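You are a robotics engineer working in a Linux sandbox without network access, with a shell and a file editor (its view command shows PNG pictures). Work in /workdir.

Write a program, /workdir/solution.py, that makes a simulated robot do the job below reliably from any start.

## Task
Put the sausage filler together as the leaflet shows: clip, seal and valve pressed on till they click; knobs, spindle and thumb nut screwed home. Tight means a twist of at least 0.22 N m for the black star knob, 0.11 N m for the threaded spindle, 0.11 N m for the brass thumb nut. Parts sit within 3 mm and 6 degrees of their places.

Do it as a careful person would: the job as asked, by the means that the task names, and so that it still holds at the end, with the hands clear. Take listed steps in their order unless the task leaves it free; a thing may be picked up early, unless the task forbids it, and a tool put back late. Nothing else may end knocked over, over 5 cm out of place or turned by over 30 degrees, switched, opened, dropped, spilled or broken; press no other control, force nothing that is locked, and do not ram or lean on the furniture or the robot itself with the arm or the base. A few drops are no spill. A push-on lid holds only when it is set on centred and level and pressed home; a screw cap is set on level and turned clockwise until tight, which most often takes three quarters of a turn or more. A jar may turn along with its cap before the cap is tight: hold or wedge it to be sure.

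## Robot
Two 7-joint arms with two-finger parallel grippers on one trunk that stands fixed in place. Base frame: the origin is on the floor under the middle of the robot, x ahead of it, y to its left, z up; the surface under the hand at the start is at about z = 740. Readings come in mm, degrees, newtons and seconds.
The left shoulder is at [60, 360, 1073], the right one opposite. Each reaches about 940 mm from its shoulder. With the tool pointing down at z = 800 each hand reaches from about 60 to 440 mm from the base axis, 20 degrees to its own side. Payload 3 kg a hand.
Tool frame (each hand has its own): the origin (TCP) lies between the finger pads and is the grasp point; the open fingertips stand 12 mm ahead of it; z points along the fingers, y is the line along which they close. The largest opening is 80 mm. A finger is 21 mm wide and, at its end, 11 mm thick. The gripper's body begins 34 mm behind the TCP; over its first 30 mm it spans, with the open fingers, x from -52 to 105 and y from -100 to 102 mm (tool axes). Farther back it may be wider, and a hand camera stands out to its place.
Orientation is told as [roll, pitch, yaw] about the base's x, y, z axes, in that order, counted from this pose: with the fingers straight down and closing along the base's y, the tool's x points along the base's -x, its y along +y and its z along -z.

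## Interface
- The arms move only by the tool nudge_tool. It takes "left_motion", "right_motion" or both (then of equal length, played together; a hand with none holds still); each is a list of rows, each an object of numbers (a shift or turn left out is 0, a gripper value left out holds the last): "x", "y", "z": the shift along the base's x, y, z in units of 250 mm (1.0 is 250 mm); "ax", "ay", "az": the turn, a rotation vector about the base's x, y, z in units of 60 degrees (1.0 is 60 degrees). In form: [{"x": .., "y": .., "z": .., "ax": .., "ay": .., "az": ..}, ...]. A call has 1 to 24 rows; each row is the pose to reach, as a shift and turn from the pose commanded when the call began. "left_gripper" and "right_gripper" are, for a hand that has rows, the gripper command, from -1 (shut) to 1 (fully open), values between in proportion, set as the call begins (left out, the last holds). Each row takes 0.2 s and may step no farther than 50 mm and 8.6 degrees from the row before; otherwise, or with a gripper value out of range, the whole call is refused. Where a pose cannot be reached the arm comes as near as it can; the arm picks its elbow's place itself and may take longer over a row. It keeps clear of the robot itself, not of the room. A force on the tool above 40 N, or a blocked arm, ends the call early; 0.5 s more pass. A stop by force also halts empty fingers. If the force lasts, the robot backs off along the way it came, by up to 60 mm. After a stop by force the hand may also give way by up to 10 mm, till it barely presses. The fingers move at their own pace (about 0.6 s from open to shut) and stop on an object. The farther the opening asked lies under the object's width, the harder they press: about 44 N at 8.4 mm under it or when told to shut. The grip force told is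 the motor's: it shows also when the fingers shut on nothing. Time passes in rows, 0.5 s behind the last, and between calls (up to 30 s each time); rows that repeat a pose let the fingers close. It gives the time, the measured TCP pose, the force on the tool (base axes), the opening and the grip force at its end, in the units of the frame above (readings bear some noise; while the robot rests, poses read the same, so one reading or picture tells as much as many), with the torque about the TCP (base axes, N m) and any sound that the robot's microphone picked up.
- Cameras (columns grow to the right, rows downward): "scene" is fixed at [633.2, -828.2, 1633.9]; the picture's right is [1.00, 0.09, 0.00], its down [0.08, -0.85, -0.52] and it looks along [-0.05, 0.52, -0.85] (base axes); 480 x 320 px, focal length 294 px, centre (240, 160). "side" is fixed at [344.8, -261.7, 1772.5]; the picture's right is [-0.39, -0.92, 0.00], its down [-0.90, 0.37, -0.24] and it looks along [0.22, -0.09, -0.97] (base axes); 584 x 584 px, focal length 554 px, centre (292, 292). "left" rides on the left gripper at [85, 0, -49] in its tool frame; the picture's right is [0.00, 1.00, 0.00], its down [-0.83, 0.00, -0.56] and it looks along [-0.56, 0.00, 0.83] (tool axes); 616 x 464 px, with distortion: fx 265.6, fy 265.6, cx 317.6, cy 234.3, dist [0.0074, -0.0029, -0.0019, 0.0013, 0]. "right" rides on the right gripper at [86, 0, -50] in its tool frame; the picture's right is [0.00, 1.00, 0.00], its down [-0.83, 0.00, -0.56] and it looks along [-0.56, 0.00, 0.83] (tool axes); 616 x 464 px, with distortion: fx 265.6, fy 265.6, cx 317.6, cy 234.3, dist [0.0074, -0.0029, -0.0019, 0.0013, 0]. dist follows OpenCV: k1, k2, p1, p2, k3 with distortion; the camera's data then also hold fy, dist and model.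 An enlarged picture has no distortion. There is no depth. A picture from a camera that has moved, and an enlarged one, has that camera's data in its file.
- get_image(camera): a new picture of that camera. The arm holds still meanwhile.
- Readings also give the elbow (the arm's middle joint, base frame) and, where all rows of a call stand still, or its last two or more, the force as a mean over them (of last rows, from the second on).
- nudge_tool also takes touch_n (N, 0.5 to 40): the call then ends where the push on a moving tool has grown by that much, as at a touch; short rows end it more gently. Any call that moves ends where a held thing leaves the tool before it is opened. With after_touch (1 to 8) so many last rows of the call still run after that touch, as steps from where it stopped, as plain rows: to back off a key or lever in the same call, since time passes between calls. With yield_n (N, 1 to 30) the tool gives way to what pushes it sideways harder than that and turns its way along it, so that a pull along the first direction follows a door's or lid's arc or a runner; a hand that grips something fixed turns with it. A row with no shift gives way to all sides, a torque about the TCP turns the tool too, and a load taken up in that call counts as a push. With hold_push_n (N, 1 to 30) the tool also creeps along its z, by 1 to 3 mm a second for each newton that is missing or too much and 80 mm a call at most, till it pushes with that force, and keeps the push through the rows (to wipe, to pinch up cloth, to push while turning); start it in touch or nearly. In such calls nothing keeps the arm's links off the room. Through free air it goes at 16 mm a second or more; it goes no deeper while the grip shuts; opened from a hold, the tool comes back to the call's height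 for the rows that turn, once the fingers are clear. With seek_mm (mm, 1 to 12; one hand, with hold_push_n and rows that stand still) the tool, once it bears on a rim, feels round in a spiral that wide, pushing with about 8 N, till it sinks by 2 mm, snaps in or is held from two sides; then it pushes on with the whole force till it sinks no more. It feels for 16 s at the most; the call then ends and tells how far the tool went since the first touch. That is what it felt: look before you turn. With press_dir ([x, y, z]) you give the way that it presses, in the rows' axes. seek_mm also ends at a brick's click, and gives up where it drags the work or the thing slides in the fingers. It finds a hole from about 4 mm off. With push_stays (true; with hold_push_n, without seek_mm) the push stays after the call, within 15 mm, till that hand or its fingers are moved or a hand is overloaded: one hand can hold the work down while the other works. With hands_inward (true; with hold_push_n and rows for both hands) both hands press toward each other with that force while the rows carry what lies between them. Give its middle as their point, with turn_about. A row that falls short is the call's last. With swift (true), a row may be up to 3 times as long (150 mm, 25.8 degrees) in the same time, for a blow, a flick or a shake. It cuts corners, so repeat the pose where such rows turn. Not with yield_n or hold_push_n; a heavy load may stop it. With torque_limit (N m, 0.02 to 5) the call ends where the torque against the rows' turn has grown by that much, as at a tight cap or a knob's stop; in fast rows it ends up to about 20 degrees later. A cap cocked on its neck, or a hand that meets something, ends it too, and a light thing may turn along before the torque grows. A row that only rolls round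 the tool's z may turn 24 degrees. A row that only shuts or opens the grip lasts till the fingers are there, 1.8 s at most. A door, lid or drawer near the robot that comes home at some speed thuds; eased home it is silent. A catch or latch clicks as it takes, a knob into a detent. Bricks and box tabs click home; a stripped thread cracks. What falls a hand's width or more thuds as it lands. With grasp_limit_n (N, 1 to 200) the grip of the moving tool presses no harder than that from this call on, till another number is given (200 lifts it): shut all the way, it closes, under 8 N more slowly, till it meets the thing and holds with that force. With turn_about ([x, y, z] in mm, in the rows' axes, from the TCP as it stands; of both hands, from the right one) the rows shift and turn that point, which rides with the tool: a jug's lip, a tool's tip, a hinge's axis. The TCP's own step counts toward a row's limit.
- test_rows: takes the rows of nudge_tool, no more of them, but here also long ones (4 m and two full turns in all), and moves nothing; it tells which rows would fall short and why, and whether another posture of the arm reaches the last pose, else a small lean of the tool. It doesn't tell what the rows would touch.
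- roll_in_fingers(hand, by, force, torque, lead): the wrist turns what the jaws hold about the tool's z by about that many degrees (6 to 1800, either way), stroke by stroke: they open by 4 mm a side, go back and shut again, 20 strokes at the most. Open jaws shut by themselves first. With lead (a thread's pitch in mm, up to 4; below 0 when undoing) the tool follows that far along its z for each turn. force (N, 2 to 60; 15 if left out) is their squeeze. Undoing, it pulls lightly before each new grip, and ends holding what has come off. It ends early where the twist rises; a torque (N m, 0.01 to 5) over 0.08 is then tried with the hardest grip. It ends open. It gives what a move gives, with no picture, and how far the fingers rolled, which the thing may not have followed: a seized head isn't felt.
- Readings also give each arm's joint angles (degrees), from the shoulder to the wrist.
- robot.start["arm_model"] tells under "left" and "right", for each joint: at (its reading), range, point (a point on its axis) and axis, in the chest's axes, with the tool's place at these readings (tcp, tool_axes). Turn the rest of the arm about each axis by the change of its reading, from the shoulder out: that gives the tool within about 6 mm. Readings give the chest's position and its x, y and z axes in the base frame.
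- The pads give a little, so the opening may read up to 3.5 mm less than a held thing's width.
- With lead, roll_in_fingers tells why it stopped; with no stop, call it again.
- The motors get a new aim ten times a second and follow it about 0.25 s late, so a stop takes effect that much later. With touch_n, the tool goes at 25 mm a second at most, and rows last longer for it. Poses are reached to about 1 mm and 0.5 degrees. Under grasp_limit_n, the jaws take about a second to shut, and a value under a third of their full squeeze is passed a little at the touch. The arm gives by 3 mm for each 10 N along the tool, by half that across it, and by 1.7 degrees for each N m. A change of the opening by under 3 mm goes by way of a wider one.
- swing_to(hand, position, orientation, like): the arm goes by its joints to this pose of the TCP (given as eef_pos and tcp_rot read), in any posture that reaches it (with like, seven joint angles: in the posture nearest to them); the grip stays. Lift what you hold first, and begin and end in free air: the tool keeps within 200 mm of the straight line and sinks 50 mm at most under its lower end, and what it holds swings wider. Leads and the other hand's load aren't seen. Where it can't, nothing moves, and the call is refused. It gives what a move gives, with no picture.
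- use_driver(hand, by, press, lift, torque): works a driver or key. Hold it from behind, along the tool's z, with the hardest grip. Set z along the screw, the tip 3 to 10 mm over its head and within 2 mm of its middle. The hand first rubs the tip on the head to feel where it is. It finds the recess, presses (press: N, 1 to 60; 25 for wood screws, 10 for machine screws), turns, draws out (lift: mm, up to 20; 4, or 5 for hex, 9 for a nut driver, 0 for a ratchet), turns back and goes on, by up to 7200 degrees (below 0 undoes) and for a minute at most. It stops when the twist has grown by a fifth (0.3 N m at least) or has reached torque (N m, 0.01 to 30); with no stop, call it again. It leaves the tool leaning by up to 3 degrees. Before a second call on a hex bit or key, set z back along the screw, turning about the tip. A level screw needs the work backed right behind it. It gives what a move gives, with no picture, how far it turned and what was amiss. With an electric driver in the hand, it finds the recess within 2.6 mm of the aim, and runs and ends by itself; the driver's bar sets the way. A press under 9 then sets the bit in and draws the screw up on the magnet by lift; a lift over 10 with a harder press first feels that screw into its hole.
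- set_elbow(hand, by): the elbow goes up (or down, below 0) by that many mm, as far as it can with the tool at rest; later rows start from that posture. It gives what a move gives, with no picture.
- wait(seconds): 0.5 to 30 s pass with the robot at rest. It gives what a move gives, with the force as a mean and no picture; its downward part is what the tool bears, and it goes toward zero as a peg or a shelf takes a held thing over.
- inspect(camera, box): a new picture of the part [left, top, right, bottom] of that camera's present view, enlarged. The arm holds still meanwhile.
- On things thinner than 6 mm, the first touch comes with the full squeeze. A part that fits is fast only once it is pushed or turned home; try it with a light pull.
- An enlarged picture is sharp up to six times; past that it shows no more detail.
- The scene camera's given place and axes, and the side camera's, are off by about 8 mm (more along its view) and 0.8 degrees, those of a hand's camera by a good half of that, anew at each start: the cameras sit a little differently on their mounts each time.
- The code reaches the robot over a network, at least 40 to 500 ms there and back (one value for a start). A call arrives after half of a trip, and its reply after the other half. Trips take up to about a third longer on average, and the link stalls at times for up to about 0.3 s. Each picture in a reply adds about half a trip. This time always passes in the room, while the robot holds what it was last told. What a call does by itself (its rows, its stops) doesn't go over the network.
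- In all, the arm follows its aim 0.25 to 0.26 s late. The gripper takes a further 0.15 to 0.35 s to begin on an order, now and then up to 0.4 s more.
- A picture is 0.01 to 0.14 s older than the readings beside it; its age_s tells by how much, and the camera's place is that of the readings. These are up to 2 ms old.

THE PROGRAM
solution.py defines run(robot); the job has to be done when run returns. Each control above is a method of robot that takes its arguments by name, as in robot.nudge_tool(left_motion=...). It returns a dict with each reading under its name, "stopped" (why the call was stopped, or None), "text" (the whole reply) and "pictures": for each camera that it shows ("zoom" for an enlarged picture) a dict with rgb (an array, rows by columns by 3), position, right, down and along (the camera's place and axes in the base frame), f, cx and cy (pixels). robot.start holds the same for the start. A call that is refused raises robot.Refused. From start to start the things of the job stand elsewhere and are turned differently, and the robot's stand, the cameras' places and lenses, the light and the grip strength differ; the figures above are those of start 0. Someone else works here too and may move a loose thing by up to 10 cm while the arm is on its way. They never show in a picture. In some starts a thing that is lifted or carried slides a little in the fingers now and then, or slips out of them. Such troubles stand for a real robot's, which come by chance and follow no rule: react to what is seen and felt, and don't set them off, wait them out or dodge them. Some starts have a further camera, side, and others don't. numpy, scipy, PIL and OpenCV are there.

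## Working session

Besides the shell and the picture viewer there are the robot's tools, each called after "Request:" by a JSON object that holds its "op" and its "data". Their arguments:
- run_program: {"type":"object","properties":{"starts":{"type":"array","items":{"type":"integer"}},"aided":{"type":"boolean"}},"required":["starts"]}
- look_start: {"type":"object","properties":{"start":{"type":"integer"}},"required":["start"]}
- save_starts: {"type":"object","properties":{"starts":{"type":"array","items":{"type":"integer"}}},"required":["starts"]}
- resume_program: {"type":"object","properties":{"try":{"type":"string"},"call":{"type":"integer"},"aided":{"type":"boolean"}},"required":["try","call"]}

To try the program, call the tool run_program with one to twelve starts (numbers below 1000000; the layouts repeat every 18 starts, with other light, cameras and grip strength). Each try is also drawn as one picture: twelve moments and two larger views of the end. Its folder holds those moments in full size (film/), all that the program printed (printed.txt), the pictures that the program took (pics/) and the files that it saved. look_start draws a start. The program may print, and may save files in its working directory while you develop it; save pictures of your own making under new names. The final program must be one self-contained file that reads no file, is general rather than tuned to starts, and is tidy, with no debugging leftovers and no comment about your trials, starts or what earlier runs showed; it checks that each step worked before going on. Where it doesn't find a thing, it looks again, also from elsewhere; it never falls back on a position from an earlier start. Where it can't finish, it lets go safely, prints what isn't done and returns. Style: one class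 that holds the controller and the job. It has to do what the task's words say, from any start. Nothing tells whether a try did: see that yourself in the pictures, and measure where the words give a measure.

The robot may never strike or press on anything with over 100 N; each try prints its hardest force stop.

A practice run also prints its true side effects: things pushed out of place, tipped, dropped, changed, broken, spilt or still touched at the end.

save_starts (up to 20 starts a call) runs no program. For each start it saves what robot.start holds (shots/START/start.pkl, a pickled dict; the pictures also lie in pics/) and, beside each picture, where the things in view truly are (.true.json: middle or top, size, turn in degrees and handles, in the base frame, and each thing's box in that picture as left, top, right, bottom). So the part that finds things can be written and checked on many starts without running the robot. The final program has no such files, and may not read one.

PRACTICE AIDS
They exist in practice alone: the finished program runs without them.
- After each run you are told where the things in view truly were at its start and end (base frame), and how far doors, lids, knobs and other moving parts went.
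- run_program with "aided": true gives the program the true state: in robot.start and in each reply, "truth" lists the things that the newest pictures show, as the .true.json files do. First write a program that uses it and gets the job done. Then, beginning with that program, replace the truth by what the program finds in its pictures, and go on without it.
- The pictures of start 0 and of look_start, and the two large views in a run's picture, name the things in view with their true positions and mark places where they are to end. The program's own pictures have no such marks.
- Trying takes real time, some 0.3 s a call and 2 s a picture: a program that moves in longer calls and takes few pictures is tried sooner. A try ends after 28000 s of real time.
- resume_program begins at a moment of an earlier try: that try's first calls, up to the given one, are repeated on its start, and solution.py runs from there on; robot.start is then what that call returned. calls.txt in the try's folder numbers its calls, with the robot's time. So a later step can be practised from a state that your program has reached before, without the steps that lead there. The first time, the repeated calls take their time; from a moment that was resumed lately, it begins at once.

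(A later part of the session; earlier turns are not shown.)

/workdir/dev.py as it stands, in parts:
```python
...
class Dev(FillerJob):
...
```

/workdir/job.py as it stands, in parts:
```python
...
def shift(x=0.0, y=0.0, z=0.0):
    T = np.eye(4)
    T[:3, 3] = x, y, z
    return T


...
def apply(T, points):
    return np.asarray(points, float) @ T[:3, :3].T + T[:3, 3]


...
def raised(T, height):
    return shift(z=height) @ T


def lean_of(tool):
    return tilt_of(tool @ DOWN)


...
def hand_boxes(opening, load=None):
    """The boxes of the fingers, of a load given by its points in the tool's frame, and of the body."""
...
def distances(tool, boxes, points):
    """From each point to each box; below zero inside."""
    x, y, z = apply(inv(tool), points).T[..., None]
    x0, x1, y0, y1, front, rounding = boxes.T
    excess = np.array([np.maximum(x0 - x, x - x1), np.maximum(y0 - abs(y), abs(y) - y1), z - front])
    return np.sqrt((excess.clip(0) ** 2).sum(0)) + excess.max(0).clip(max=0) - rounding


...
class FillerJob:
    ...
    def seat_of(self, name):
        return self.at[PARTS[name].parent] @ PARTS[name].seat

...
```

Request:
{"op": "run_program", "data": {"starts": [1,2,3,6,7,8,9,10,11,13,14,16], "aided": true}}

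```text
start 1: the program ran to its end; ended at 1353 s after 780 calls; force stops 0; side effects: none; picture: runs/032_start1/film.png
truly, at the start (base frame, mm): green filler base middle [653.0, -188.0, 819.0], turned -90.0 degrees; filled steel barrel middle [652.0, -5.0, 790.0], turned 91.0 degrees; white nozzle middle [438.0, -302.0, 754.0], turned 113.0 degrees; white piston middle [464.0, -33.0, 760.0], turned -129.0 degrees; green bridge bar middle [702.0, -555.0, 747.0], turned 34.0 degrees; crank middle [511.0, -166.0, 762.0], turned -69.0 degrees; red nozzle clip middle [533.0, -286.0, 764.0], turned -115.0 degrees; orange seal ring middle [668.0, 155.0, 744.0], turned 148.0 degrees; blue air valve middle [559.0, -390.0, 781.0], turned -67.0 degrees; black star knob middle [431.0, -401.0, 753.0], turned 155.0 degrees; black star knob middle [768.0, -433.0, 753.0], turned -156.0 degrees; threaded spindle middle [607.0, -370.0, 803.0], turned -67.0 degrees; brass thumb nut middle [567.0, -524.0, 751.0], turned -103.0 degrees; black crown knob middle [548.0, 265.0, 753.0], turned -90.0 degrees; three-armed crown middle [453.0, 235.0, 749.0], turned -90.0 degrees; sausage filler leaflet middle [872.0, -146.0, 873.0], turned -86.0 degrees
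truly, at the end (base frame, mm): green filler base middle [653.0, -188.0, 819.0], turned -90.0 degrees; filled steel barrel middle [636.0, -188.0, 810.0], turned -90.0 degrees; white nozzle middle [554.0, -189.0, 781.0], turned -66.0 degrees; white piston middle [648.0, -188.0, 850.0], turned -150.0 degrees; green bridge bar middle [648.0, -188.0, 881.0], turned 90.0 degrees; crank middle [648.0, -219.0, 988.0], turned -91.0 degrees; red nozzle clip middle [582.0, -188.0, 792.0], turned -90.0 degrees; orange seal ring middle [648.0, -188.0, 841.0], turned 104.0 degrees; blue air valve middle [628.0, -199.0, 853.0], turned 163.0 degrees; black star knob middle [647.0, -263.0, 901.0], turned -54.0 degrees; black star knob middle [648.0, -113.0, 901.0], turned -55.0 degrees; threaded spindle middle [648.0, -188.0, 929.0], turned -1.0 degrees; brass thumb nut middle [648.0, -188.0, 989.0], turned -122.0 degrees; carrot round middle [445.0, 675.0, 761.0], turned -53.0 degrees; squash round middle [445.0, 600.0, 761.0], turned -90.0 degrees; blue dripping dish middle [40.0, -723.0, 754.0], turned -180.0 degrees
PULL knob 1 168 True
PULL knob 2 168 True
PULL spindle 168 True
PULL nut 168 True
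The filler is put together.

start 2: the program ran to its end; ended at 1413 s after 819 calls; force stops 0; side effects: none; picture: runs/032_start2/film.png
truly, at the start (base frame, mm): green filler base middle [768.0, -214.0, 819.0], turned 6.0 degrees; filled steel barrel middle [547.0, 134.0, 790.0], turned 124.0 degrees; white nozzle middle [509.0, -75.0, 754.0], turned 60.0 degrees; white piston middle [788.0, 48.0, 760.0], turned 144.0 degrees; green bridge bar middle [615.0, -445.0, 747.0], turned -104.0 degrees; crank middle [512.0, -293.0, 762.0], turned -104.0 degrees; red nozzle clip middle [600.0, -208.0, 764.0], turned -31.0 degrees; orange seal ring middle [618.0, -38.0, 744.0], turned -31.0 degrees; blue air valve middle [816.0, -390.0, 781.0], turned -100.0 degrees; black star knob middle [641.0, -592.0, 753.0], turned 145.0 degrees; black star knob middle [709.0, -394.0, 753.0], turned 158.0 degrees; threaded spindle middle [867.0, -399.0, 803.0], turned -100.0 degrees; brass thumb nut middle [810.0, -496.0, 751.0], turned -141.0 degrees; sausage filler leaflet middle [1003.0, -93.0, 873.0], turned -95.0 degrees
truly, at the end (base frame, mm): green filler base middle [725.0, -256.0, 819.0], turned -58.0 degrees; filled steel barrel middle [707.0, -266.0, 810.0], turned -59.0 degrees; white nozzle middle [637.0, -308.0, 781.0], turned 102.0 degrees; white piston middle [718.0, -260.0, 850.0], turned -121.0 degrees; green bridge bar middle [720.0, -259.0, 881.0], turned -58.0 degrees; crank middle [738.0, -285.0, 988.0], turned -55.0 degrees; red nozzle clip middle [662.0, -293.0, 792.0], turned -59.0 degrees; orange seal ring middle [718.0, -260.0, 841.0], turned -34.0 degrees; blue air valve middle [707.0, -280.0, 852.0], turned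 -153.0 degrees; black star knob middle [680.0, -195.0, 901.0], turned -142.0 degrees; black star knob middle [759.0, -322.0, 901.0], turned -140.0 degrees; threaded spindle middle [720.0, -259.0, 929.0], turned -145.0 degrees; brass thumb nut middle [720.0, -259.0, 990.0], turned -98.0 degrees; blue dripping dish middle [140.0, -673.0, 754.0], turned -180.0 degrees; rotisserie middle [-10.0, -838.0, 807.0], turned -180.0 degrees
PULL knob 1 168 True
PULL knob 2 168 True
PULL spindle 168 True
PULL nut 168 True
The filler is put together.

start 3: the program ran to its end; ended at 1213 s after 667 calls; force stops 0; side effects: none; picture: runs/032_start3/film.png
truly, at the start (base frame, mm): green filler base middle [671.0, 47.0, 819.0], turned -104.0 degrees; filled steel barrel middle [516.0, -242.0, 790.0], turned 128.0 degrees; white nozzle middle [397.0, -234.0, 754.0], turned 90.0 degrees; white piston middle [422.0, 152.0, 760.0], turned -160.0 degrees; green bridge bar middle [449.0, -462.0, 747.0], turned 174.0 degrees; crank middle [673.0, -483.0, 762.0], turned 168.0 degrees; red nozzle clip middle [499.0, -353.0, 764.0], turned 170.0 degrees; orange seal ring middle [467.0, 37.0, 744.0], turned 48.0 degrees; blue air valve middle [592.0, -394.0, 781.0], turned -103.0 degrees; black star knob middle [477.0, -121.0, 753.0], turned 94.0 degrees; black star knob middle [628.0, -315.0, 753.0], turned -177.0 degrees; threaded spindle middle [643.0, -405.0, 803.0], turned -103.0 degrees; brass thumb nut middle [664.0, -238.0, 751.0], turned -7.0 degrees; spindle block middle [621.0, -400.0, 757.0], turned -103.0 degrees; black crown knob middle [548.0, 315.0, 753.0], turned -90.0 degrees; sausage filler leaflet middle [905.0, -199.0, 873.0], turned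 -82.0 degrees
truly, at the end (base frame, mm): green filler base middle [670.0, 47.0, 819.0], turned -104.0 degrees; filled steel barrel middle [653.0, 52.0, 810.0], turned -102.0 degrees; white nozzle middle [573.0, 69.0, 781.0], turned -86.0 degrees; white piston middle [667.0, 49.0, 850.0], turned -164.0 degrees; green bridge bar middle [665.0, 49.0, 881.0], turned -103.0 degrees; crank middle [658.0, 18.0, 988.0], turned -104.0 degrees; red nozzle clip middle [602.0, 63.0, 792.0], turned -102.0 degrees; orange seal ring middle [667.0, 49.0, 841.0], turned 64.0 degrees; blue air valve middle [645.0, 43.0, 853.0], turned 163.0 degrees; black star knob middle [647.0, -24.0, 901.0], turned 172.0 degrees; black star knob middle [682.0, 121.0, 901.0], turned 113.0 degrees; threaded spindle middle [665.0, 49.0, 929.0], turned 167.0 degrees; brass thumb nut middle [665.0, 49.0, 989.0], turned -40.0 degrees; carrot round middle [445.0, 725.0, 761.0], turned -53.0 degrees; blue dripping dish middle [40.0, -673.0, 754.0], turned -180.0 degrees
PULL knob 1 168 True
PULL knob 2 168 True
PULL spindle 168 True
PULL nut 154 True
The filler is put together.

start 6: the program ran to its end; ended at 1940 s after 994 calls; force stops 0; side effects: none; picture: runs/032_start6/film.png
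truly, at the start (base frame, mm): green filler base middle [608.0, -280.0, 819.0], turned -18.0 degrees; filled steel barrel middle [616.0, -43.0, 790.0], turned 160.0 degrees; white nozzle middle [404.0, -184.0, 754.0], turned 81.0 degrees; white piston middle [701.0, 205.0, 760.0], turned -172.0 degrees; green bridge bar middle [661.0, -554.0, 747.0], turned -137.0 degrees; crank middle [386.0, -310.0, 762.0], turned 34.0 degrees; red nozzle clip middle [511.0, -9.0, 764.0], turned -91.0 degrees; orange seal ring middle [468.0, 151.0, 744.0], turned -160.0 degrees; blue air valve middle [568.0, -430.0, 781.0], turned -86.0 degrees; black star knob middle [513.0, -103.0, 753.0], turned -56.0 degrees; black star knob middle [400.0, -501.0, 753.0], turned -98.0 degrees; threaded spindle middle [620.0, -427.0, 803.0], turned -86.0 degrees; brass thumb nut middle [406.0, -414.0, 751.0], turned -75.0 degrees; spindle block middle [598.0, -428.0, 757.0], turned -86.0 degrees; black crown knob middle [498.0, 315.0, 753.0], turned -90.0 degrees; three-armed crown middle [403.0, 285.0, 749.0], turned -90.0 degrees
truly, at the end (base frame, mm): green filler base middle [579.0, -275.0, 819.0], turned -50.0 degrees; filled steel barrel middle [565.0, -288.0, 810.0], turned -50.0 degrees; white nozzle middle [502.0, -341.0, 781.0], turned 116.0 degrees; white piston middle [576.0, -279.0, 850.0], turned -120.0 degrees; green bridge bar middle [574.0, -279.0, 881.0], turned -50.0 degrees; crank middle [596.0, -303.0, 988.0], turned -48.0 degrees; red nozzle clip middle [524.0, -322.0, 792.0], turned -50.0 degrees; orange seal ring middle [576.0, -279.0, 841.0], turned -164.0 degrees; blue air valve middle [565.0, -299.0, 852.0], turned 78.0 degrees; black star knob middle [526.0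, -222.0, 901.0], turned -73.0 degrees; black star knob middle [623.0, -336.0, 901.0], turned -76.0 degrees; threaded spindle middle [574.0, -279.0, 929.0], turned -48.0 degrees; brass thumb nut middle [574.0, -279.0, 989.0], turned 22.0 degrees; steel skewer middle [378.0, 450.0, 823.0], turned -90.0 degrees
Trying again, since the valve does not go in.
PULL knob 1 168 True
PULL knob 2 168 True
PULL spindle 168 True
PULL nut 168 True
The filler is put together.

start 7: the program ran to its end; ended at 1509 s after 749 calls; force stops 0; side effects: none; picture: runs/032_start7/film.png
truly, at the start (base frame, mm): green filler base middle [675.0, -225.0, 819.0], turned -90.0 degrees; filled steel barrel middle [703.0, 25.0, 790.0], turned 4.0 degrees; white nozzle middle [421.0, -156.0, 754.0], turned 110.0 degrees; white piston middle [502.0, 88.0, 760.0], turned 149.0 degrees; green bridge bar middle [492.0, -372.0, 747.0], turned -74.0 degrees; crank middle [604.0, -63.0, 762.0], turned -106.0 degrees; red nozzle clip middle [524.0, -220.0, 764.0], turned -41.0 degrees; orange seal ring middle [460.0, -27.0, 744.0], turned -10.0 degrees; blue air valve middle [644.0, -441.0, 781.0], turned -104.0 degrees; black star knob middle [399.0, -507.0, 753.0], turned 161.0 degrees; black star knob middle [570.0, -328.0, 753.0], turned -69.0 degrees; threaded spindle middle [694.0, -454.0, 803.0], turned -104.0 degrees; brass thumb nut middle [394.0, -309.0, 751.0], turned -32.0 degrees; spindle block middle [673.0, -448.0, 757.0], turned -104.0 degrees; three-armed crown middle [453.0, 235.0, 749.0], turned -90.0 degrees
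truly, at the end (base frame, mm): green filler base middle [675.0, -225.0, 819.0], turned -90.0 degrees; filled steel barrel middle [656.0, -225.0, 810.0], turned -89.0 degrees; white nozzle middle [574.0, -227.0, 781.0], turned 76.0 degrees; white piston middle [668.0, -225.0, 850.0], turned -152.0 degrees; green bridge bar middle [669.0, -225.0, 881.0], turned 90.0 degrees; crank middle [670.0, -256.0, 988.0], turned -89.0 degrees; red nozzle clip middle [603.0, -226.0, 792.0], turned 91.0 degrees; orange seal ring middle [668.0, -225.0, 841.0], turned -71.0 degrees; blue air valve middle [648.0, -235.0, 852.0], turned 162.0 degrees; black star knob middle [669.0, -150.0, 901.0], turned -53.0 degrees; black star knob middle [669.0, -300.0, 901.0], turned 63.0 degrees; threaded spindle middle [669.0, -225.0, 929.0], turned 1.0 degrees; brass thumb nut middle [669.0, -225.0, 989.0], turned 38.0 degrees; blue dripping dish middle [40.0, -723.0, 754.0], turned -180.0 degrees
PULL knob 1 168 True
PULL knob 2 168 True
PULL spindle 168 True
PULL nut 168 True
The filler is put together.

start 8: the program ran to its end; ended at 1500 s after 807 calls; force stops 0; side effects: none; picture: runs/032_start8/film.png
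truly, at the start (base frame, mm): green filler base middle [532.0, -328.0, 819.0], turned 176.0 degrees; filled steel barrel middle [671.0, -116.0, 790.0], turned 179.0 degrees; white nozzle middle [355.0, -307.0, 754.0], turned 100.0 degrees; white piston middle [590.0, 4.0, 760.0], turned 123.0 degrees; green bridge bar middle [474.0, -644.0, 747.0], turned -179.0 degrees; crank middle [627.0, -505.0, 762.0], turned 94.0 degrees; red nozzle clip middle [478.0, -468.0, 764.0], turned 92.0 degrees; orange seal ring middle [518.0, -166.0, 744.0], turned 2.0 degrees; blue air valve middle [616.0, -592.0, 781.0], turned -98.0 degrees; black star knob middle [555.0, -778.0, 753.0], turned -93.0 degrees; black star knob middle [420.0, -493.0, 753.0], turned -11.0 degrees; threaded spindle middle [667.0, -600.0, 803.0], turned -98.0 degrees; brass thumb nut middle [428.0, -593.0, 751.0], turned 46.0 degrees; black crown knob middle [498.0, 115.0, 753.0], turned -90.0 degrees; spindle block middle [646.0, -597.0, 757.0], turned -98.0 degrees; three-armed crown middle [403.0, 85.0, 749.0], turned -90.0 degrees
truly, at the end (base frame, mm): green filler base middle [530.0, -354.0, 819.0], turned -169.0 degrees; filled steel barrel middle [528.0, -337.0, 810.0], turned -168.0 degrees; white nozzle middle [511.0, -256.0, 781.0], turned -10.0 degrees; white piston middle [531.0, -350.0, 850.0], turned 133.0 degrees; green bridge bar middle [529.0, -348.0, 881.0], turned -169.0 degrees; crank middle [498.0, -355.0, 988.0], turned -168.0 degrees; red nozzle clip middle [517.0, -285.0, 792.0], turned -167.0 degrees; orange seal ring middle [531.0, -350.0, 841.0], turned -29.0 degrees; blue air valve middle [516.0, -333.0, 852.0], turned 87.0 degrees; black star knob middle [456.0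, -362.0, 901.0], turned 44.0 degrees; black star knob middle [603.0, -335.0, 901.0], turned 49.0 degrees; threaded spindle middle [529.0, -348.0, 929.0], turned 102.0 degrees; brass thumb nut middle [529.0, -348.0, 989.0], turned -167.0 degrees
PULL knob 1 168 True
PULL knob 2 168 True
PULL spindle 168 True
PULL nut 168 True
The filler is put together.

start 9: the program ran to its end; ended at 1554 s after 857 calls; force stops 0; side effects: none; picture: runs/032_start9/film.png
truly, at the start (base frame, mm): green filler base middle [762.0, -161.0, 819.0], turned -92.0 degrees; filled steel barrel middle [830.0, 97.0, 790.0], turned 14.0 degrees; white nozzle middle [510.0, -240.0, 754.0], turned 98.0 degrees; white piston middle [597.0, 164.0, 760.0], turned -94.0 degrees; green bridge bar middle [719.0, -347.0, 747.0], turned 172.0 degrees; crank middle [581.0, -431.0, 762.0], turned 159.0 degrees; red nozzle clip middle [702.0, -3.0, 764.0], turned 50.0 degrees; orange seal ring middle [614.0, -211.0, 744.0], turned 103.0 degrees; blue air valve middle [720.0, -461.0, 781.0], turned -91.0 degrees; black star knob middle [500.0, -340.0, 753.0], turned 178.0 degrees; black star knob middle [670.0, -530.0, 753.0], turned 74.0 degrees; threaded spindle middle [772.0, -462.0, 803.0], turned -91.0 degrees; brass thumb nut middle [581.0, -515.0, 751.0], turned -112.0 degrees; spindle block middle [750.0, -461.0, 757.0], turned -91.0 degrees; three-armed crown middle [553.0, 285.0, 749.0], turned -90.0 degrees
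truly, at the end (base frame, mm): green filler base middle [762.0, -161.0, 819.0], turned -92.0 degrees; filled steel barrel middle [744.0, -160.0, 810.0], turned -92.0 degrees; white nozzle middle [662.0, -157.0, 781.0], turned 73.0 degrees; white piston middle [758.0, -161.0, 850.0], turned -154.0 degrees; green bridge bar middle [756.0, -161.0, 881.0], turned -92.0 degrees; crank middle [756.0, -192.0, 988.0], turned -91.0 degrees; red nozzle clip middle [691.0, -158.0, 792.0], turned 88.0 degrees; orange seal ring middle [758.0, -161.0, 841.0], turned 99.0 degrees; blue air valve middle [737.0, -171.0, 852.0], turned 163.0 degrees; black star knob middle [759.0, -86.0, 901.0], turned -4.0 degrees; black star knob middle [753.0, -236.0, 901.0], turned -180.0 degrees; threaded spindle middle [756.0, -161.0, 929.0], turned -1.0 degrees; brass thumb nut middle [756.0, -161.0, 989.0], turned -156.0 degrees; blue dripping dish middle [140.0, -673.0, 754.0], turned -180.0 degrees; rotisserie middle [-10.0, -838.0, 807.0], turned -180.0 degrees
PULL knob 1 168 True
PULL knob 2 168 True
PULL spindle 168 True
Trying again, since the crank slipped out of the fingers.
Trying again, since the nut slipped out of the fingers.
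Trying again, since the nut slipped out of the fingers.
PULL nut 168 True
The filler is put together.

start 10: the program ran to its end; ended at 1374 s after 679 calls; force stops 0; side effects: none; picture: runs/032_start10/film.png
truly, at the start (base frame, mm): green filler base middle [581.0, -138.0, 819.0], turned -3.0 degrees; filled steel barrel middle [619.0, -3.0, 790.0], turned 70.0 degrees; white nozzle middle [341.0, -226.0, 754.0], turned 81.0 degrees; white piston middle [479.0, 136.0, 760.0], turned 173.0 degrees; green bridge bar middle [608.0, -538.0, 747.0], turned 161.0 degrees; crank middle [411.0, -400.0, 762.0], turned 35.0 degrees; red nozzle clip middle [533.0, -252.0, 764.0], turned 31.0 degrees; orange seal ring middle [339.0, 9.0, 744.0], turned 157.0 degrees; blue air valve middle [614.0, -390.0, 781.0], turned -120.0 degrees; black star knob middle [346.0, -586.0, 753.0], turned 131.0 degrees; black star knob middle [411.0, -189.0, 753.0], turned -24.0 degrees; threaded spindle middle [659.0, -416.0, 803.0], turned -120.0 degrees; brass thumb nut middle [453.0, -242.0, 751.0], turned -8.0 degrees; sausage filler leaflet middle [826.0, -176.0, 873.0], turned -92.0 degrees; spindle block middle [640.0, -405.0, 757.0], turned -120.0 degrees; black crown knob middle [448.0, 265.0, 753.0], turned -90.0 degrees
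truly, at the end (base frame, mm): green filler base middle [581.0, -138.0, 819.0], turned -3.0 degrees; filled steel barrel middle [581.0, -156.0, 810.0], turned -4.0 degrees; white nozzle middle [574.0, -237.0, 781.0], turned 146.0 degrees; white piston middle [582.0, -143.0, 850.0], turned -66.0 degrees; green bridge bar middle [582.0, -143.0, 881.0], turned 177.0 degrees; crank middle [613.0, -145.0, 988.0], turned -3.0 degrees; red nozzle clip middle [576.0, -209.0, 792.0], turned -4.0 degrees; orange seal ring middle [582.0, -143.0, 841.0], turned 164.0 degrees; blue air valve middle [591.0, -164.0, 852.0], turned -113.0 degrees; black star knob middle [506.0, -140.0, 901.0], turned -147.0 degrees; black star knob middle [656.0, -147.0, 901.0], turned 93.0 degrees; threaded spindle middle [582.0, -143.0, 929.0], turned -2.0 degrees; brass thumb nut middle [582.0, -143.0, 989.0], turned 119.0 degrees; carrot round middle [345.0, 674.0, 761.0], turned -53.0 degrees; squash round middle [345.0, 599.0, 761.0], turned -90.0 degrees; carrot round middle [423.0, 680.0, 761.0], turned 21.0 degrees
PULL knob 1 168 True
PULL knob 2 168 True
PULL spindle 168 True
PULL nut 168 True
The filler is put together.

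start 11: the program ran to its end; ended at 1833 s after 876 calls; force stops 0; side effects: none; picture: runs/032_start11/film.png
truly, at the start (base frame, mm): green filler base middle [606.0, -230.0, 819.0], turned -2.0 degrees; filled steel barrel middle [651.0, 127.0, 790.0], turned 110.0 degrees; white nozzle middle [334.0, -132.0, 754.0], turned 89.0 degrees; white piston middle [559.0, -25.0, 760.0], turned -84.0 degrees; green bridge bar middle [640.0, -609.0, 747.0], turned 86.0 degrees; crank middle [426.0, -280.0, 762.0], turned 7.0 degrees; red nozzle clip middle [403.0, -216.0, 764.0], turned -139.0 degrees; orange seal ring middle [521.0, 98.0, 744.0], turned -81.0 degrees; blue air valve middle [685.0, -438.0, 781.0], turned -96.0 degrees; black star knob middle [641.0, -361.0, 753.0], turned -7.0 degrees; black star knob middle [427.0, -49.0, 753.0], turned -2.0 degrees; threaded spindle middle [737.0, -443.0, 803.0], turned -96.0 degrees; brass thumb nut middle [487.0, -123.0, 751.0], turned 67.0 degrees; sausage filler leaflet middle [879.0, -171.0, 873.0], turned -89.0 degrees; black crown knob middle [498.0, 315.0, 753.0], turned -90.0 degrees; three-armed crown middle [403.0, 285.0, 749.0], turned -90.0 degrees
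truly, at the end (base frame, mm): green filler base middle [606.0, -230.0, 819.0], turned -2.0 degrees; filled steel barrel middle [606.0, -248.0, 810.0], turned -1.0 degrees; white nozzle middle [604.0, -330.0, 781.0], turned 164.0 degrees; white piston middle [607.0, -235.0, 850.0], turned -59.0 degrees; green bridge bar middle [606.0, -235.0, 881.0], turned -2.0 degrees; crank middle [638.0, -236.0, 988.0], turned -2.0 degrees; red nozzle clip middle [605.0, -301.0, 792.0], turned -2.0 degrees; orange seal ring middle [607.0, -235.0, 841.0], turned -94.0 degrees; blue air valve middle [619.0, -255.0, 852.0], turned -104.0 degrees; black star knob middle [681.0, -238.0, 901.0], turned 86.0 degrees; black star knob middle [531.0, -233.0, 901.0], turned 149.0 degrees; threaded spindle middle [606.0, -235.0, 929.0], turned 88.0 degrees; brass thumb nut middle [606.0, -235.0, 989.0], turned -101.0 degrees
Trying again, since the piston slipped out of the fingers.
Trying again, since the seal slipped out of the fingers.
PULL knob 1 168 True
PULL knob 2 168 True
PULL spindle 168 True
Trying again, since the crank slipped out of the fingers.
PULL nut 168 True
The filler is put together.

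start 13: the program ran to its end; ended at 1265 s after 709 calls; force stops 0; side effects: none; picture: runs/032_start13/film.png
truly, at the start (base frame, mm): green filler base middle [727.0, -133.0, 819.0], turned -114.0 degrees; filled steel barrel middle [706.0, 52.0, 790.0], turned -85.0 degrees; white nozzle middle [526.0, -112.0, 754.0], turned 87.0 degrees; white piston middle [475.0, 131.0, 760.0], turned -67.0 degrees; green bridge bar middle [643.0, -539.0, 747.0], turned -4.0 degrees; crank middle [508.0, -445.0, 762.0], turned -130.0 degrees; red nozzle clip middle [503.0, -337.0, 764.0], turned -42.0 degrees; orange seal ring middle [539.0, 11.0, 744.0], turned -60.0 degrees; blue air valve middle [708.0, -435.0, 781.0], turned -76.0 degrees; black star knob middle [792.0, -327.0, 753.0], turned 38.0 degrees; black star knob middle [647.0, -297.0, 753.0], turned -26.0 degrees; threaded spindle middle [758.0, -422.0, 803.0], turned -76.0 degrees; brass thumb nut middle [582.0, -169.0, 751.0], turned -3.0 degrees; spindle block middle [737.0, -427.0, 757.0], turned -76.0 degrees; three-armed crown middle [503.0, 285.0, 749.0], turned -90.0 degrees; black crown knob middle [598.0, 315.0, 753.0], turned -90.0 degrees
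truly, at the end (base frame, mm): green filler base middle [727.0, -133.0, 819.0], turned -114.0 degrees; filled steel barrel middle [712.0, -126.0, 810.0], turned -114.0 degrees; white nozzle middle [637.0, -93.0, 781.0], turned 50.0 degrees; white piston middle [724.0, -132.0, 850.0], turned -175.0 degrees; green bridge bar middle [722.0, -131.0, 881.0], turned 67.0 degrees; crank middle [718.0, -163.0, 988.0], turned -99.0 degrees; red nozzle clip middle [663.0, -104.0, 792.0], turned 67.0 degrees; orange seal ring middle [724.0, -132.0, 841.0], turned 4.0 degrees; blue air valve middle [701.0, -134.0, 852.0], turned 139.0 degrees; black star knob middle [692.0, -200.0, 901.0], turned 163.0 degrees; black star knob middle [752.0, -62.0, 901.0], turned 50.0 degrees; threaded spindle middle [722.0, -131.0, 929.0], turned 171.0 degrees; brass thumb nut middle [722.0, -131.0, 989.0], turned 29.0 degrees; blue dripping dish middle [90.0, -673.0, 754.0], turned -180.0 degrees; rotisserie middle [-60.0, -838.0, 807.0], turned -180.0 degrees; steel skewer middle [478.0, 495.0, 823.0], turned -90.0 degrees
PULL knob 1 168 True
PULL knob 2 168 True
PULL spindle 168 True
Trying again, since the nut slipped out of the fingers.
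PULL nut 168 True
The filler is put together.

start 14: the program ran to its end; ended at 1761 s after 854 calls; force stops 0; side effects: none; picture: runs/032_start14/film.png
truly, at the start (base frame, mm): green filler base middle [712.0, -148.0, 819.0], turned 92.0 degrees; filled steel barrel middle [719.0, 72.0, 790.0], turned 150.0 degrees; white nozzle middle [573.0, -148.0, 754.0], turned 63.0 degrees; white piston middle [527.0, 146.0, 760.0], turned -177.0 degrees; green bridge bar middle [693.0, -321.0, 747.0], turned 159.0 degrees; crank middle [592.0, -15.0, 762.0], turned 62.0 degrees; red nozzle clip middle [610.0, -423.0, 764.0], turned 64.0 degrees; orange seal ring middle [484.0, 5.0, 744.0], turned 111.0 degrees; blue air valve middle [689.0, -422.0, 781.0], turned -92.0 degrees; black star knob middle [518.0, -559.0, 753.0], turned 29.0 degrees; black star knob middle [514.0, -355.0, 753.0], turned -39.0 degrees; threaded spindle middle [741.0, -424.0, 803.0], turned -92.0 degrees; brass thumb nut middle [725.0, -524.0, 751.0], turned -131.0 degrees; spindle block middle [719.0, -423.0, 757.0], turned -92.0 degrees; three-armed crown middle [503.0, 285.0, 749.0], turned -90.0 degrees
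truly, at the end (base frame, mm): green filler base middle [646.0, -143.0, 819.0], turned 50.0 degrees; filled steel barrel middle [660.0, -154.0, 810.0], turned 49.0 degrees; white nozzle middle [722.0, -208.0, 781.0], turned 65.0 degrees; white piston middle [651.0, -146.0, 850.0], turned -12.0 degrees; green bridge bar middle [650.0, -146.0, 881.0], turned -131.0 degrees; crank middle [669.0, -120.0, 988.0], turned 54.0 degrees; red nozzle clip middle [700.0, -189.0, 792.0], turned -132.0 degrees; orange seal ring middle [651.0, -146.0, 841.0], turned 143.0 degrees; blue air valve middle [673.0, -151.0, 852.0], turned -56.0 degrees; black star knob middle [601.0, -203.0, 901.0], turned 145.0 degrees; black star knob middle [699.0, -89.0, 901.0], turned 24.0 degrees; threaded spindle middle [650.0, -146.0, 929.0], turned 54.0 degrees; brass thumb nut middle [651.0, -146.0, 989.0], turned -160.0 degrees; blue dripping dish middle [90.0, -673.0, 754.0], turned -180.0 degrees; rotisserie middle [-60.0, -838.0, 807.0], turned -180.0 degrees; steel skewer middle [478.0, 495.0, 823.0], turned -90.0 degrees
Trying again, since the base is not where it was.
PULL knob 1 168 True
Trying again, since the knob 2 slipped out of the fingers.
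PULL knob 2 168 True
PULL spindle 168 True
PULL nut 168 True
The filler is put together.

start 16: the program ran to its end; ended at 1376 s after 752 calls; force stops 0; side effects: none; picture: runs/032_start16/film.png
truly, at the start (base frame, mm): green filler base middle [822.0, -309.0, 819.0], turned 21.0 degrees; filled steel barrel middle [837.0, -61.0, 790.0], turned 104.0 degrees; white nozzle middle [584.0, -214.0, 754.0], turned 99.0 degrees; white piston middle [683.0, 147.0, 760.0], turned 90.0 degrees; green bridge bar middle [666.0, -409.0, 747.0], turned -90.0 degrees; crank middle [549.0, -542.0, 762.0], turned -80.0 degrees; red nozzle clip middle [775.0, -179.0, 764.0], turned 24.0 degrees; orange seal ring middle [644.0, 27.0, 744.0], turned 145.0 degrees; blue air valve middle [843.0, -476.0, 781.0], turned -61.0 degrees; black star knob middle [599.0, -385.0, 753.0], turned -147.0 degrees; black star knob middle [573.0, -455.0, 753.0], turned 19.0 degrees; threaded spindle middle [888.0, -450.0, 803.0], turned -61.0 degrees; brass thumb nut middle [667.0, -117.0, 751.0], turned -154.0 degrees; three-armed crown middle [603.0, 285.0, 749.0], turned -90.0 degrees
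truly, at the end (base frame, mm): green filler base middle [765.0, -278.0, 819.0], turned -76.0 degrees; filled steel barrel middle [748.0, -281.0, 810.0], turned -76.0 degrees; white nozzle middle [668.0, -301.0, 781.0], turned 89.0 degrees; white piston middle [761.0, -278.0, 850.0], turned -138.0 degrees; green bridge bar middle [759.0, -279.0, 881.0], turned -76.0 degrees; crank middle [767.0, -310.0, 988.0], turned -76.0 degrees; red nozzle clip middle [697.0, -294.0, 792.0], turned -76.0 degrees; orange seal ring middle [761.0, -278.0, 841.0], turned 157.0 degrees; blue air valve middle [744.0, -293.0, 852.0], turned 176.0 degrees; black star knob middle [778.0, -352.0, 901.0], turned -100.0 degrees; black star knob middle [742.0, -206.0, 901.0], turned 81.0 degrees; threaded spindle middle [759.0, -279.0, 929.0], turned -76.0 degrees; brass thumb nut middle [759.0, -279.0, 989.0], turned 20.0 degrees; blue dripping dish middle [190.0, -673.0, 754.0], turned -180.0 degrees; rotisserie middle [40.0, -838.0, 807.0], turned -180.0 degrees; spit fork middle [29.0, -713.0, 753.0], turned -180.0 degrees
PULL knob 1 168 True
PULL knob 2 168 True
PULL spindle 168 True
PULL nut 168 True
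The filler is put together.
```

```bash
cd /workdir && rm -rf src_v3 && cp -r src src_v3 && python rep.py 032 | sed 's/real.*//; s/ slipped out of the fingers/ SLIP/g; s/032_start//' | cut -c1-420; grep -h -B1 "slipped" runs/032_*/log.txt | grep -v "^--" | grep -v TROUBLE | cut -c1-200
```

```text
1 | barr sd + r0.6/.92 | nozz ~2/14 sd + r-0.4/.98 | clip + | pist + r0.6/.95 | seal ~6/2 sd + | valv x + | brid + r0.2/.77 | knob1 + r0.7/.98 | knob2 + r0.2/.98 | spin + r11.0/.87 r0.6/.89 | cran + r1.5/.75 | nut x ~8/1 ~2/5 + r5.9/.95 r0.1/.97 [780 1353s] 
10 | barr sd + r0.4/.96 | nozz + r-1.6/.95 | clip + | pist + r0.6/.95 | seal + | valv + | brid + r0.1/.80 | knob1 + r0.4/.00 | knob2 + r0.4/.98 | spin + r0.6/.91 | cran + r1.1/.85 | nut + r-0.9/.92 [679 1373s] 
11 | barr sd + r0.5/.98 | nozz + r-2.3/.94 | clip + | pist !!203:the piston SLIP!! Spiston + r0.4/.96 | seal !!268:the seal SLIP!! Sseal + | valv + | brid + r0.4/.72 | knob1 x + r0.5/.99 | knob2 x + r0.2/.00 | spin + r1.0/.84 | cran ~3/2 !!655:the crank SLIP!! Scrank x x x x x x x x x + r2.2/.73 | nut + r1.2/.91 [876 1833s] 
13 | barr + r-0.2/.84 | nozz + r-0.7/.90 | clip + | pist + r0.6/.95 | seal + | valv + | brid + r0.3/.71 | knob1 sd + r0.7/.00 | knob2 + r0.2/.99 | spin + r1.0/.79 | cran + r1.1/.79 | nut !!609:the nut SLIP!! Snut + r5.4/.91 r-0.3/.88 [709 1265s] 
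14 | barr sd pv !!74:the base is not where it was!! Sbase x x x x x x x x ~8/12 + r0.4/.89 | nozz + r-0.5/.91 | clip + | pist ~8/2 + r0.6/.89 | seal + | valv + | brid + r0.3/.77 | knob1 + r0.4/.99 | knob2 !!541:the knob 2 SLIP!! Sknob 2 + r0.6/.97 | spin + r1.1/.87 | cran sd + r1.1/.88 | nut + r-0.6/.91 [854 1761s] 
16 | barr sd pv pv ~8/12 + r0.8/.88 | nozz + r-0.5/.95 | clip + | pist + r0.4/.97 | seal + | valv x + | brid + r0.2/.71 | knob1 + r0.1/.99 | knob2 + r0.7/.96 | spin + r11.5/.86 r0.7/.87 | cran + r1.0/.93 | nut + r0.2/.90 [752 1376s] 
2 | barr pv sd pv + r0.9/.93 | nozz sd + r-0.4/.77 | clip ~3/1 + | pist + r0.5/.95 | seal + | valv + | brid + r0.7/.74 | knob1 + r0.7/.98 | knob2 x + r0.5/.98 | spin + r11.3/.82 r0.9/.87 | cran + r1.2/.83 | nut x x + r0.2/.90 [819 1413s] 
3 | barr + r0.9/.91 | nozz + r0.0/.95 | clip + | pist + r0.5/.95 | seal + | valv + | brid + r-0.1/.71 | knob1 + r0.3/.99 | knob2 + r0.5/.97 | spin + r1.0/.82 | cran + r1.3/.84 | nut + r0.0/.91 [667 1213s] 
6 | barr sd pv pv pv pv pv pv pv pv + r0.2/.86 | nozz + r0.1/.71 | clip + | pist + r0.6/.99 | seal + | valv x x x x x x x x x x x x x x x x !!559:the valve does not go in!! sd + | brid + r0.0/.74 | knob1 + r1.0/.97 | knob2 + r-0.1/.98 | spin + r0.6/.87 | cran + r0.6/.81 | nut + r4.2/.93 r-0.2/.89 [994 1940s] 
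7 | barr sd + r1.0/.88 | nozz + r-2.5/.79 | clip + | pist + r1.3/.95 | seal + | valv + | brid + r0.8/.81 | knob1 sd ~3/2 + r7.6/.98 r0.6/.99 | knob2 + r7.3/.82 r0.7/.97 | spin + r0.7/.91 | cran + r0.6/.65 | nut + r-0.2/.96 [749 1509s] 
8 | barr sd pv + r0.7/.91 | nozz sd + r-0.6/.92 | clip sd + | pist + r1.4/.96 | seal + | valv ~3/3 x + | brid + r0.5/.76 | knob1 + r7.2/.83 r0.6/.99 | knob2 + r0.5/.99 | spin + r1.1/.87 | cran + r1.8/.76 | nut ~3/1 + r1.0/.89 [807 1500s] 
9 | barr LEFT sd + r0.1/.84 | nozz + r-0.2/.91 | clip + | pist + r0.5/.98 | seal + | valv + | brid + r0.2/.71 | knob1 + r0.4/.00 | knob2 + r0.3/.96 | spin + r11.3/.89 r0.8/.90 | cran !!605:the crank SLIP!! Scrank sd x x x x + r1.4/.88 | nut !!739:the nut SLIP!! Snut !!764:the nut SLIP!! Snut + r-0.3/.92 [857 1554s] 
[203 425s]      [562.  -24.3 927. ] w 0.2 F [ 0.3 -1.1 -0.7] {} stopped in row 7 (right hand): the held thing left the tool
[268 545s]      [520.8  98.  923.6] w 0.1 F [-0.2 -0.3  0.2] {} stopped in row 7 (right hand): the held thing left the tool
[655 1370s]      [ 392.1 -280.7  985. ] w 0.1 F [-0.7  0.2 -0.2] {} heard: thud | stopped in row 12 (right hand): the held thing left the tool
[609 1081s]      [ 584.2 -169.4 1041.2] w 0.0 F [0.1 0.6 0.4] {} heard: thud
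[541 1111s]      [ 569.1 -333.   952.5] w 0.0 F [-0.8  0.8  1.2] {} heard: thud | stopped in row 11 (right hand): the held thing left the tool
[605 1126s]      [ 611.4 -441.8 1034.6] w 0.1 F [ 0.7  0.1 -0.3] {} heard: thud
[739 1328s]      [ 690.9 -296.3 1055.5] w 0.0 F [ 0.1  1.7 -0.5] {} heard: thud | stopped in row 11 (right hand): the held thing left the tool
[764 1367s]      [ 671.6 -333.3 1055.4] w 0.2 F [-0.1  0.   0.8] {} heard: thud | stopped in row 8 (right hand): the held thing left the tool
```

```bash
cd /workdir && cat > sq.sh <<'EOF'
# sq.sh RUN FROM TO [chars]: very compact section
awk "/===== $2/{p=1} /===== $3/{p=0} p" runs/$1*/log.txt | grep -E "TOUCH|push|load2|measure|review|TROUBLE|pick" | sed -E 's/^\[[0-9]+ [0-9]+s\]//; s/\[ +/[/g; s/ +/ /g; s/(#[0-9]+ [a-z0-9]+ [a-z]+( [12])?) \[[^]]*\]/\1/; s/^ \[[-0-9.]+ [-0-9.]+ ([0-9.]+) ?\] w.*TOUCH/z\1/; s/push (True|False).*/\1;/; s/tilt 0.0\/0//' | tr '\n' ' ' | sed 's/ #/\n#/g' | cut -c1-${4:-260}; echo
EOF
sh sq.sh 032_start6 piston bridge | head -14; sh sq.sh 032_start11 spindle nut | tail -9;  grep -E "pivot|measure base" runs/032_start6/log.txt | cut -c1-70 | head -8
```

```text
#44 measure piston q0.98 err [-0. -0.8 0. ] yaw -0.7    pick piston right w20.6 twist -33 lean 24 
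#45 measure piston q0.91 err [1. 0.3 0. ] yaw 1.1   
#49 load2 piston q0.76 err [1.3 -1.2 1.2] yaw 5.7 tilt 0.7/1 slid [0.4 0.2 -0.6] [0.3 0.4 -0.2] z864.  True; 
#52 review piston q0.99 err [-0.6 -0.7 -0. ] yaw 2.3  off 0.6 
#53 measure piston q0.95 err [-0.5 -0.8 -0. ] yaw 0.3    pick seal right w72.6 twist 9 lean 0 
#54 measure seal q0.90 err [0.9 -0.5 0.5] yaw 0.0   
#58 load2 seal q0.89 err [1. -1.6 0.5] yaw 0.0 tilt 1.0/1 slid [0.7 -0.1 -1. ] [-0.2 0.9 -0. ] z875.1 z875.1  True; z856.8  pick valve right w10.5 twist 4 lean 26 
#59 measure valve q1.00 err [0.5 -0. 0. ] yaw 0.0   
#63 load2 valve q0.99 err [-0.5 0.2 0.5] yaw 0.0 tilt 1.2/1 slid [0.9 -0. -1. ] [-0. 1.2 -0. ] z877.7 z877.7 z877.6 z877.5 z877.3 z877.3  False; 
#66 load2 valve q0.97 err [-0.1 -0.8 0.8] yaw 0.0 tilt 0.2/0 slid [-0. 0.1 0.2] [-0. -0.2 0.2] z878.1 z877.7 z877.6 z877.9 z877. z877.1  False; 
#69 load2 valve q0.99 err [0.2 -0.5 0.1] yaw 0.0 tilt 0.4/0 slid [0. -0.1 -0.3] [-0. 0.4 0. ] z878.3 z876.9 z876.7 z876.6 z877.2 z877.7  False; z877.8 z877.5 z877.4 z876.9 z876.6 z876.4  False; z876.5 z876.4 z876.3 z876.3 z877.8 z877.8  False; z876.6 z876.6 z8
#72 load2 valve q0.92 err [-0.9 -0.1 0.6] yaw 0.0 tilt 1.4/1 slid [-0.5 0.1 0.4] [0. 1.4 -0.1] z877.8 z877.3 z875.8 z875.6 z876.4 z876.3  False; z875.9 z875.9 z875.9 z877.4 z877. z876.4  False; z876.8 z876.6 z876.3 z877.4 z877.2 z877.3  False; z877.5 z877.5 z8
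#74 measure valve q1.00 err [0.3 -0.5 0. ] yaw 0.0    pick valve right w10.5 twist -51 lean 10 
#93 review spindle q0.84 err [-1. 0.6 -0.3] yaw 8.3  off 1.0  pick crank right w23.4 twist -51 lean 0 
#94 measure crank q0.99 err [-1.2 1.6 0.5] yaw -0.2    !!!!! TROUBLE the crank slipped out of the fingers  pick crank right w23.4 twist 124 lean 12 
#96 measure crank q0.90 err [1.3 -0. 0.5] yaw 0.6   
#100 load2 crank q0.79 err [0.7 0.1 0. ] yaw 0.2 tilt 1.4/1 slid [-1.6 -0. -1.2] [0.2 -1.3 0. ] z989.7 z989.6 z989.8 z989.8  False; 
#103 load2 crank q0.90 err [0.5 -0. 1.4] yaw -0.4 tilt 0.3/0 slid [-0.2 -0.3 0.1] [0.1 -0.2 0.3] z989.6 z988. z987.9 z987.8  False; 
#106 load2 crank q0.90 err [-0.2 0.8 0.6] yaw -0.1 tilt 0.3/0 slid [0.4 0.1 -0.9] [0.1 -0.4 0.1] z989. z988.7 z988.6 z989.  False; z990. z990.1 z989.8 z989.7  False; z990.8 z990.9 z990.3 z990.4  False; z991.1 z992. z992. z988.9  False; z990.7 z990.6 z990.7 z99
#109 load2 crank q0.91 err [1. 0.5 -0.1] yaw -0.6 tilt 0.1/1 slid [-0.4 -0.1 -0.1] [0.2 0. -0.1] z989.6 z989.6 z989.3 z989.2  False; z989.6 z989.6 z989.1 z980.3  True; 
#112 review crank q0.73 err [-1.8 -0.3 5. ] yaw 1.9 tilt 0.0/8 off 2.2 

[60 138s] pivot 1.0 [ 611.8 -261.6] -2
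[73 162s]   #6 measure base [ 614.4 -261.8  740. ] q0.96 err [ 0.6 -0.
[73 162s] pivot 1.0 [ 608.5 -284.8] -19
[89 185s]   #8 measure base [ 607.7 -285.6  740. ] q0.95 err [ 0.3  0.
[89 185s] pivot 1.0 [ 613.2 -262.5] -2
[103 206s]   #10 measure base [ 614.3 -263.4  740. ] q0.95 err [ 0.6 -
[103 206s] pivot 1.0 [ 608.4 -286.4] -19
[117 227s]   #12 measure base [ 609.1 -287.3  740. ] q0.96 err [ 0.8 -
```

```bash
cd /workdir && sh sq.sh 032_start14 barrel nozzle 150 | tail -12; python - <<'EOF'
from dev import *
import glob
j=Dev(None,glob.glob('runs/032_start6/state_*trouble.pkl')[0])
T=j.tool; seat=j.seat_of('valve'); tool=shift(*(seat-j.load)[:3,3])@T
a=np.radians(np.arange(0,360,1.))
rim=np.vstack([apply(j.at['barrel'],np.c_[r*np.cos(a),r*np.sin(a),100+0*a]) for r in (37.7,40.5)])
hub=np.vstack([apply(j.at['piston'],np.c_[11*np.cos(a),11*np.sin(a),z+0*a]) for z in (30,35,40)])
print('lean',lean_of(tool),'tool in piston',(inv(j.at['piston'])@tool)[:3].round(2))
for n,p in (('rim',rim),('hub',hub)): print(n,[distances(raised(tool,h),hand_boxes(10.5),p).min(0).round(1)[:4] for h in (0,4.5)])
EOF
```

```text
#4 measure nozzle q0.94 err [-0.9 -0.1 -0.7] yaw 0.2 tilt 96.8/97  
#6 measure base q0.39 err [4.7 20.7 0. ] yaw -6.3    !!!!! TROUBLE the base is not where it was 
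#7 measure barrel q0.85 err [0.4 -1.3 0. ] yaw -0.0    pick barrel right w3.6 twist 58 lean 0 
#8 measure barrel q0.88 err [-2.7 -0.1 0. ] yaw 13.3   
#12 load2 barrel q0.76 err [1.7 1.9 0.5] yaw 14.3  slid [-0.1 0. -0.4] [-0. -0. -0.1] z867.3 z864.6 z865. z863.1  False; 
#15 load2 barrel q0.85 err [1.4 2.2 1.2] yaw 13.1 tilt 1.0/1 slid [-0.2 0.3 0.7] [-0. -0.9 0.2] z865.3 z863.8 z864. z861.4  False; 
#18 load2 barrel q0.86 err [1.6 2. 1.2] yaw 12.9 tilt 1.1/1 slid [-0.2 0.1 0.1] [0. -1. 0.4] z865.4 z865.1 z864.1 z858.8  False; z865.4 z864.7 z863.4 
#21 load2 barrel q0.88 err [-0.8 0. 0.4] yaw 1.0 tilt 4.3/4 slid [-7.7 -0.8 -1.4] [-0.8 -4.3 12.1] 
#24 load2 barrel q0.93 err [-0.4 0.2 0.9] yaw 1.1  slid [-0.1 0. -0.1] [0. 0. 0.1] z857.8 z857.3 z856.3 z851.7  True; 
#27 review barrel q0.89 err [-0.5 0.5 0. ] yaw 0.0  off 0.4 
#28 measure barrel q0.90 err [-0.2 -0.1 0. ] yaw -0.4   

lean 28.060782601772107 tool in piston [[ 0.8 -0.3 -0.5 22.5]
 [-0.2 -1.   0.1 -0.4]
 [-0.5 -0.  -0.9 41.9]]
rim [array([ 2.9, 11. , 21.1, 34.3]), array([ 4.6, 15.5, 25.6, 38.2])]
hub [array([-1.7, 11.8, 23.8, 39.8]), array([-1.2, 15.7, 27.7, 43.7])]
```

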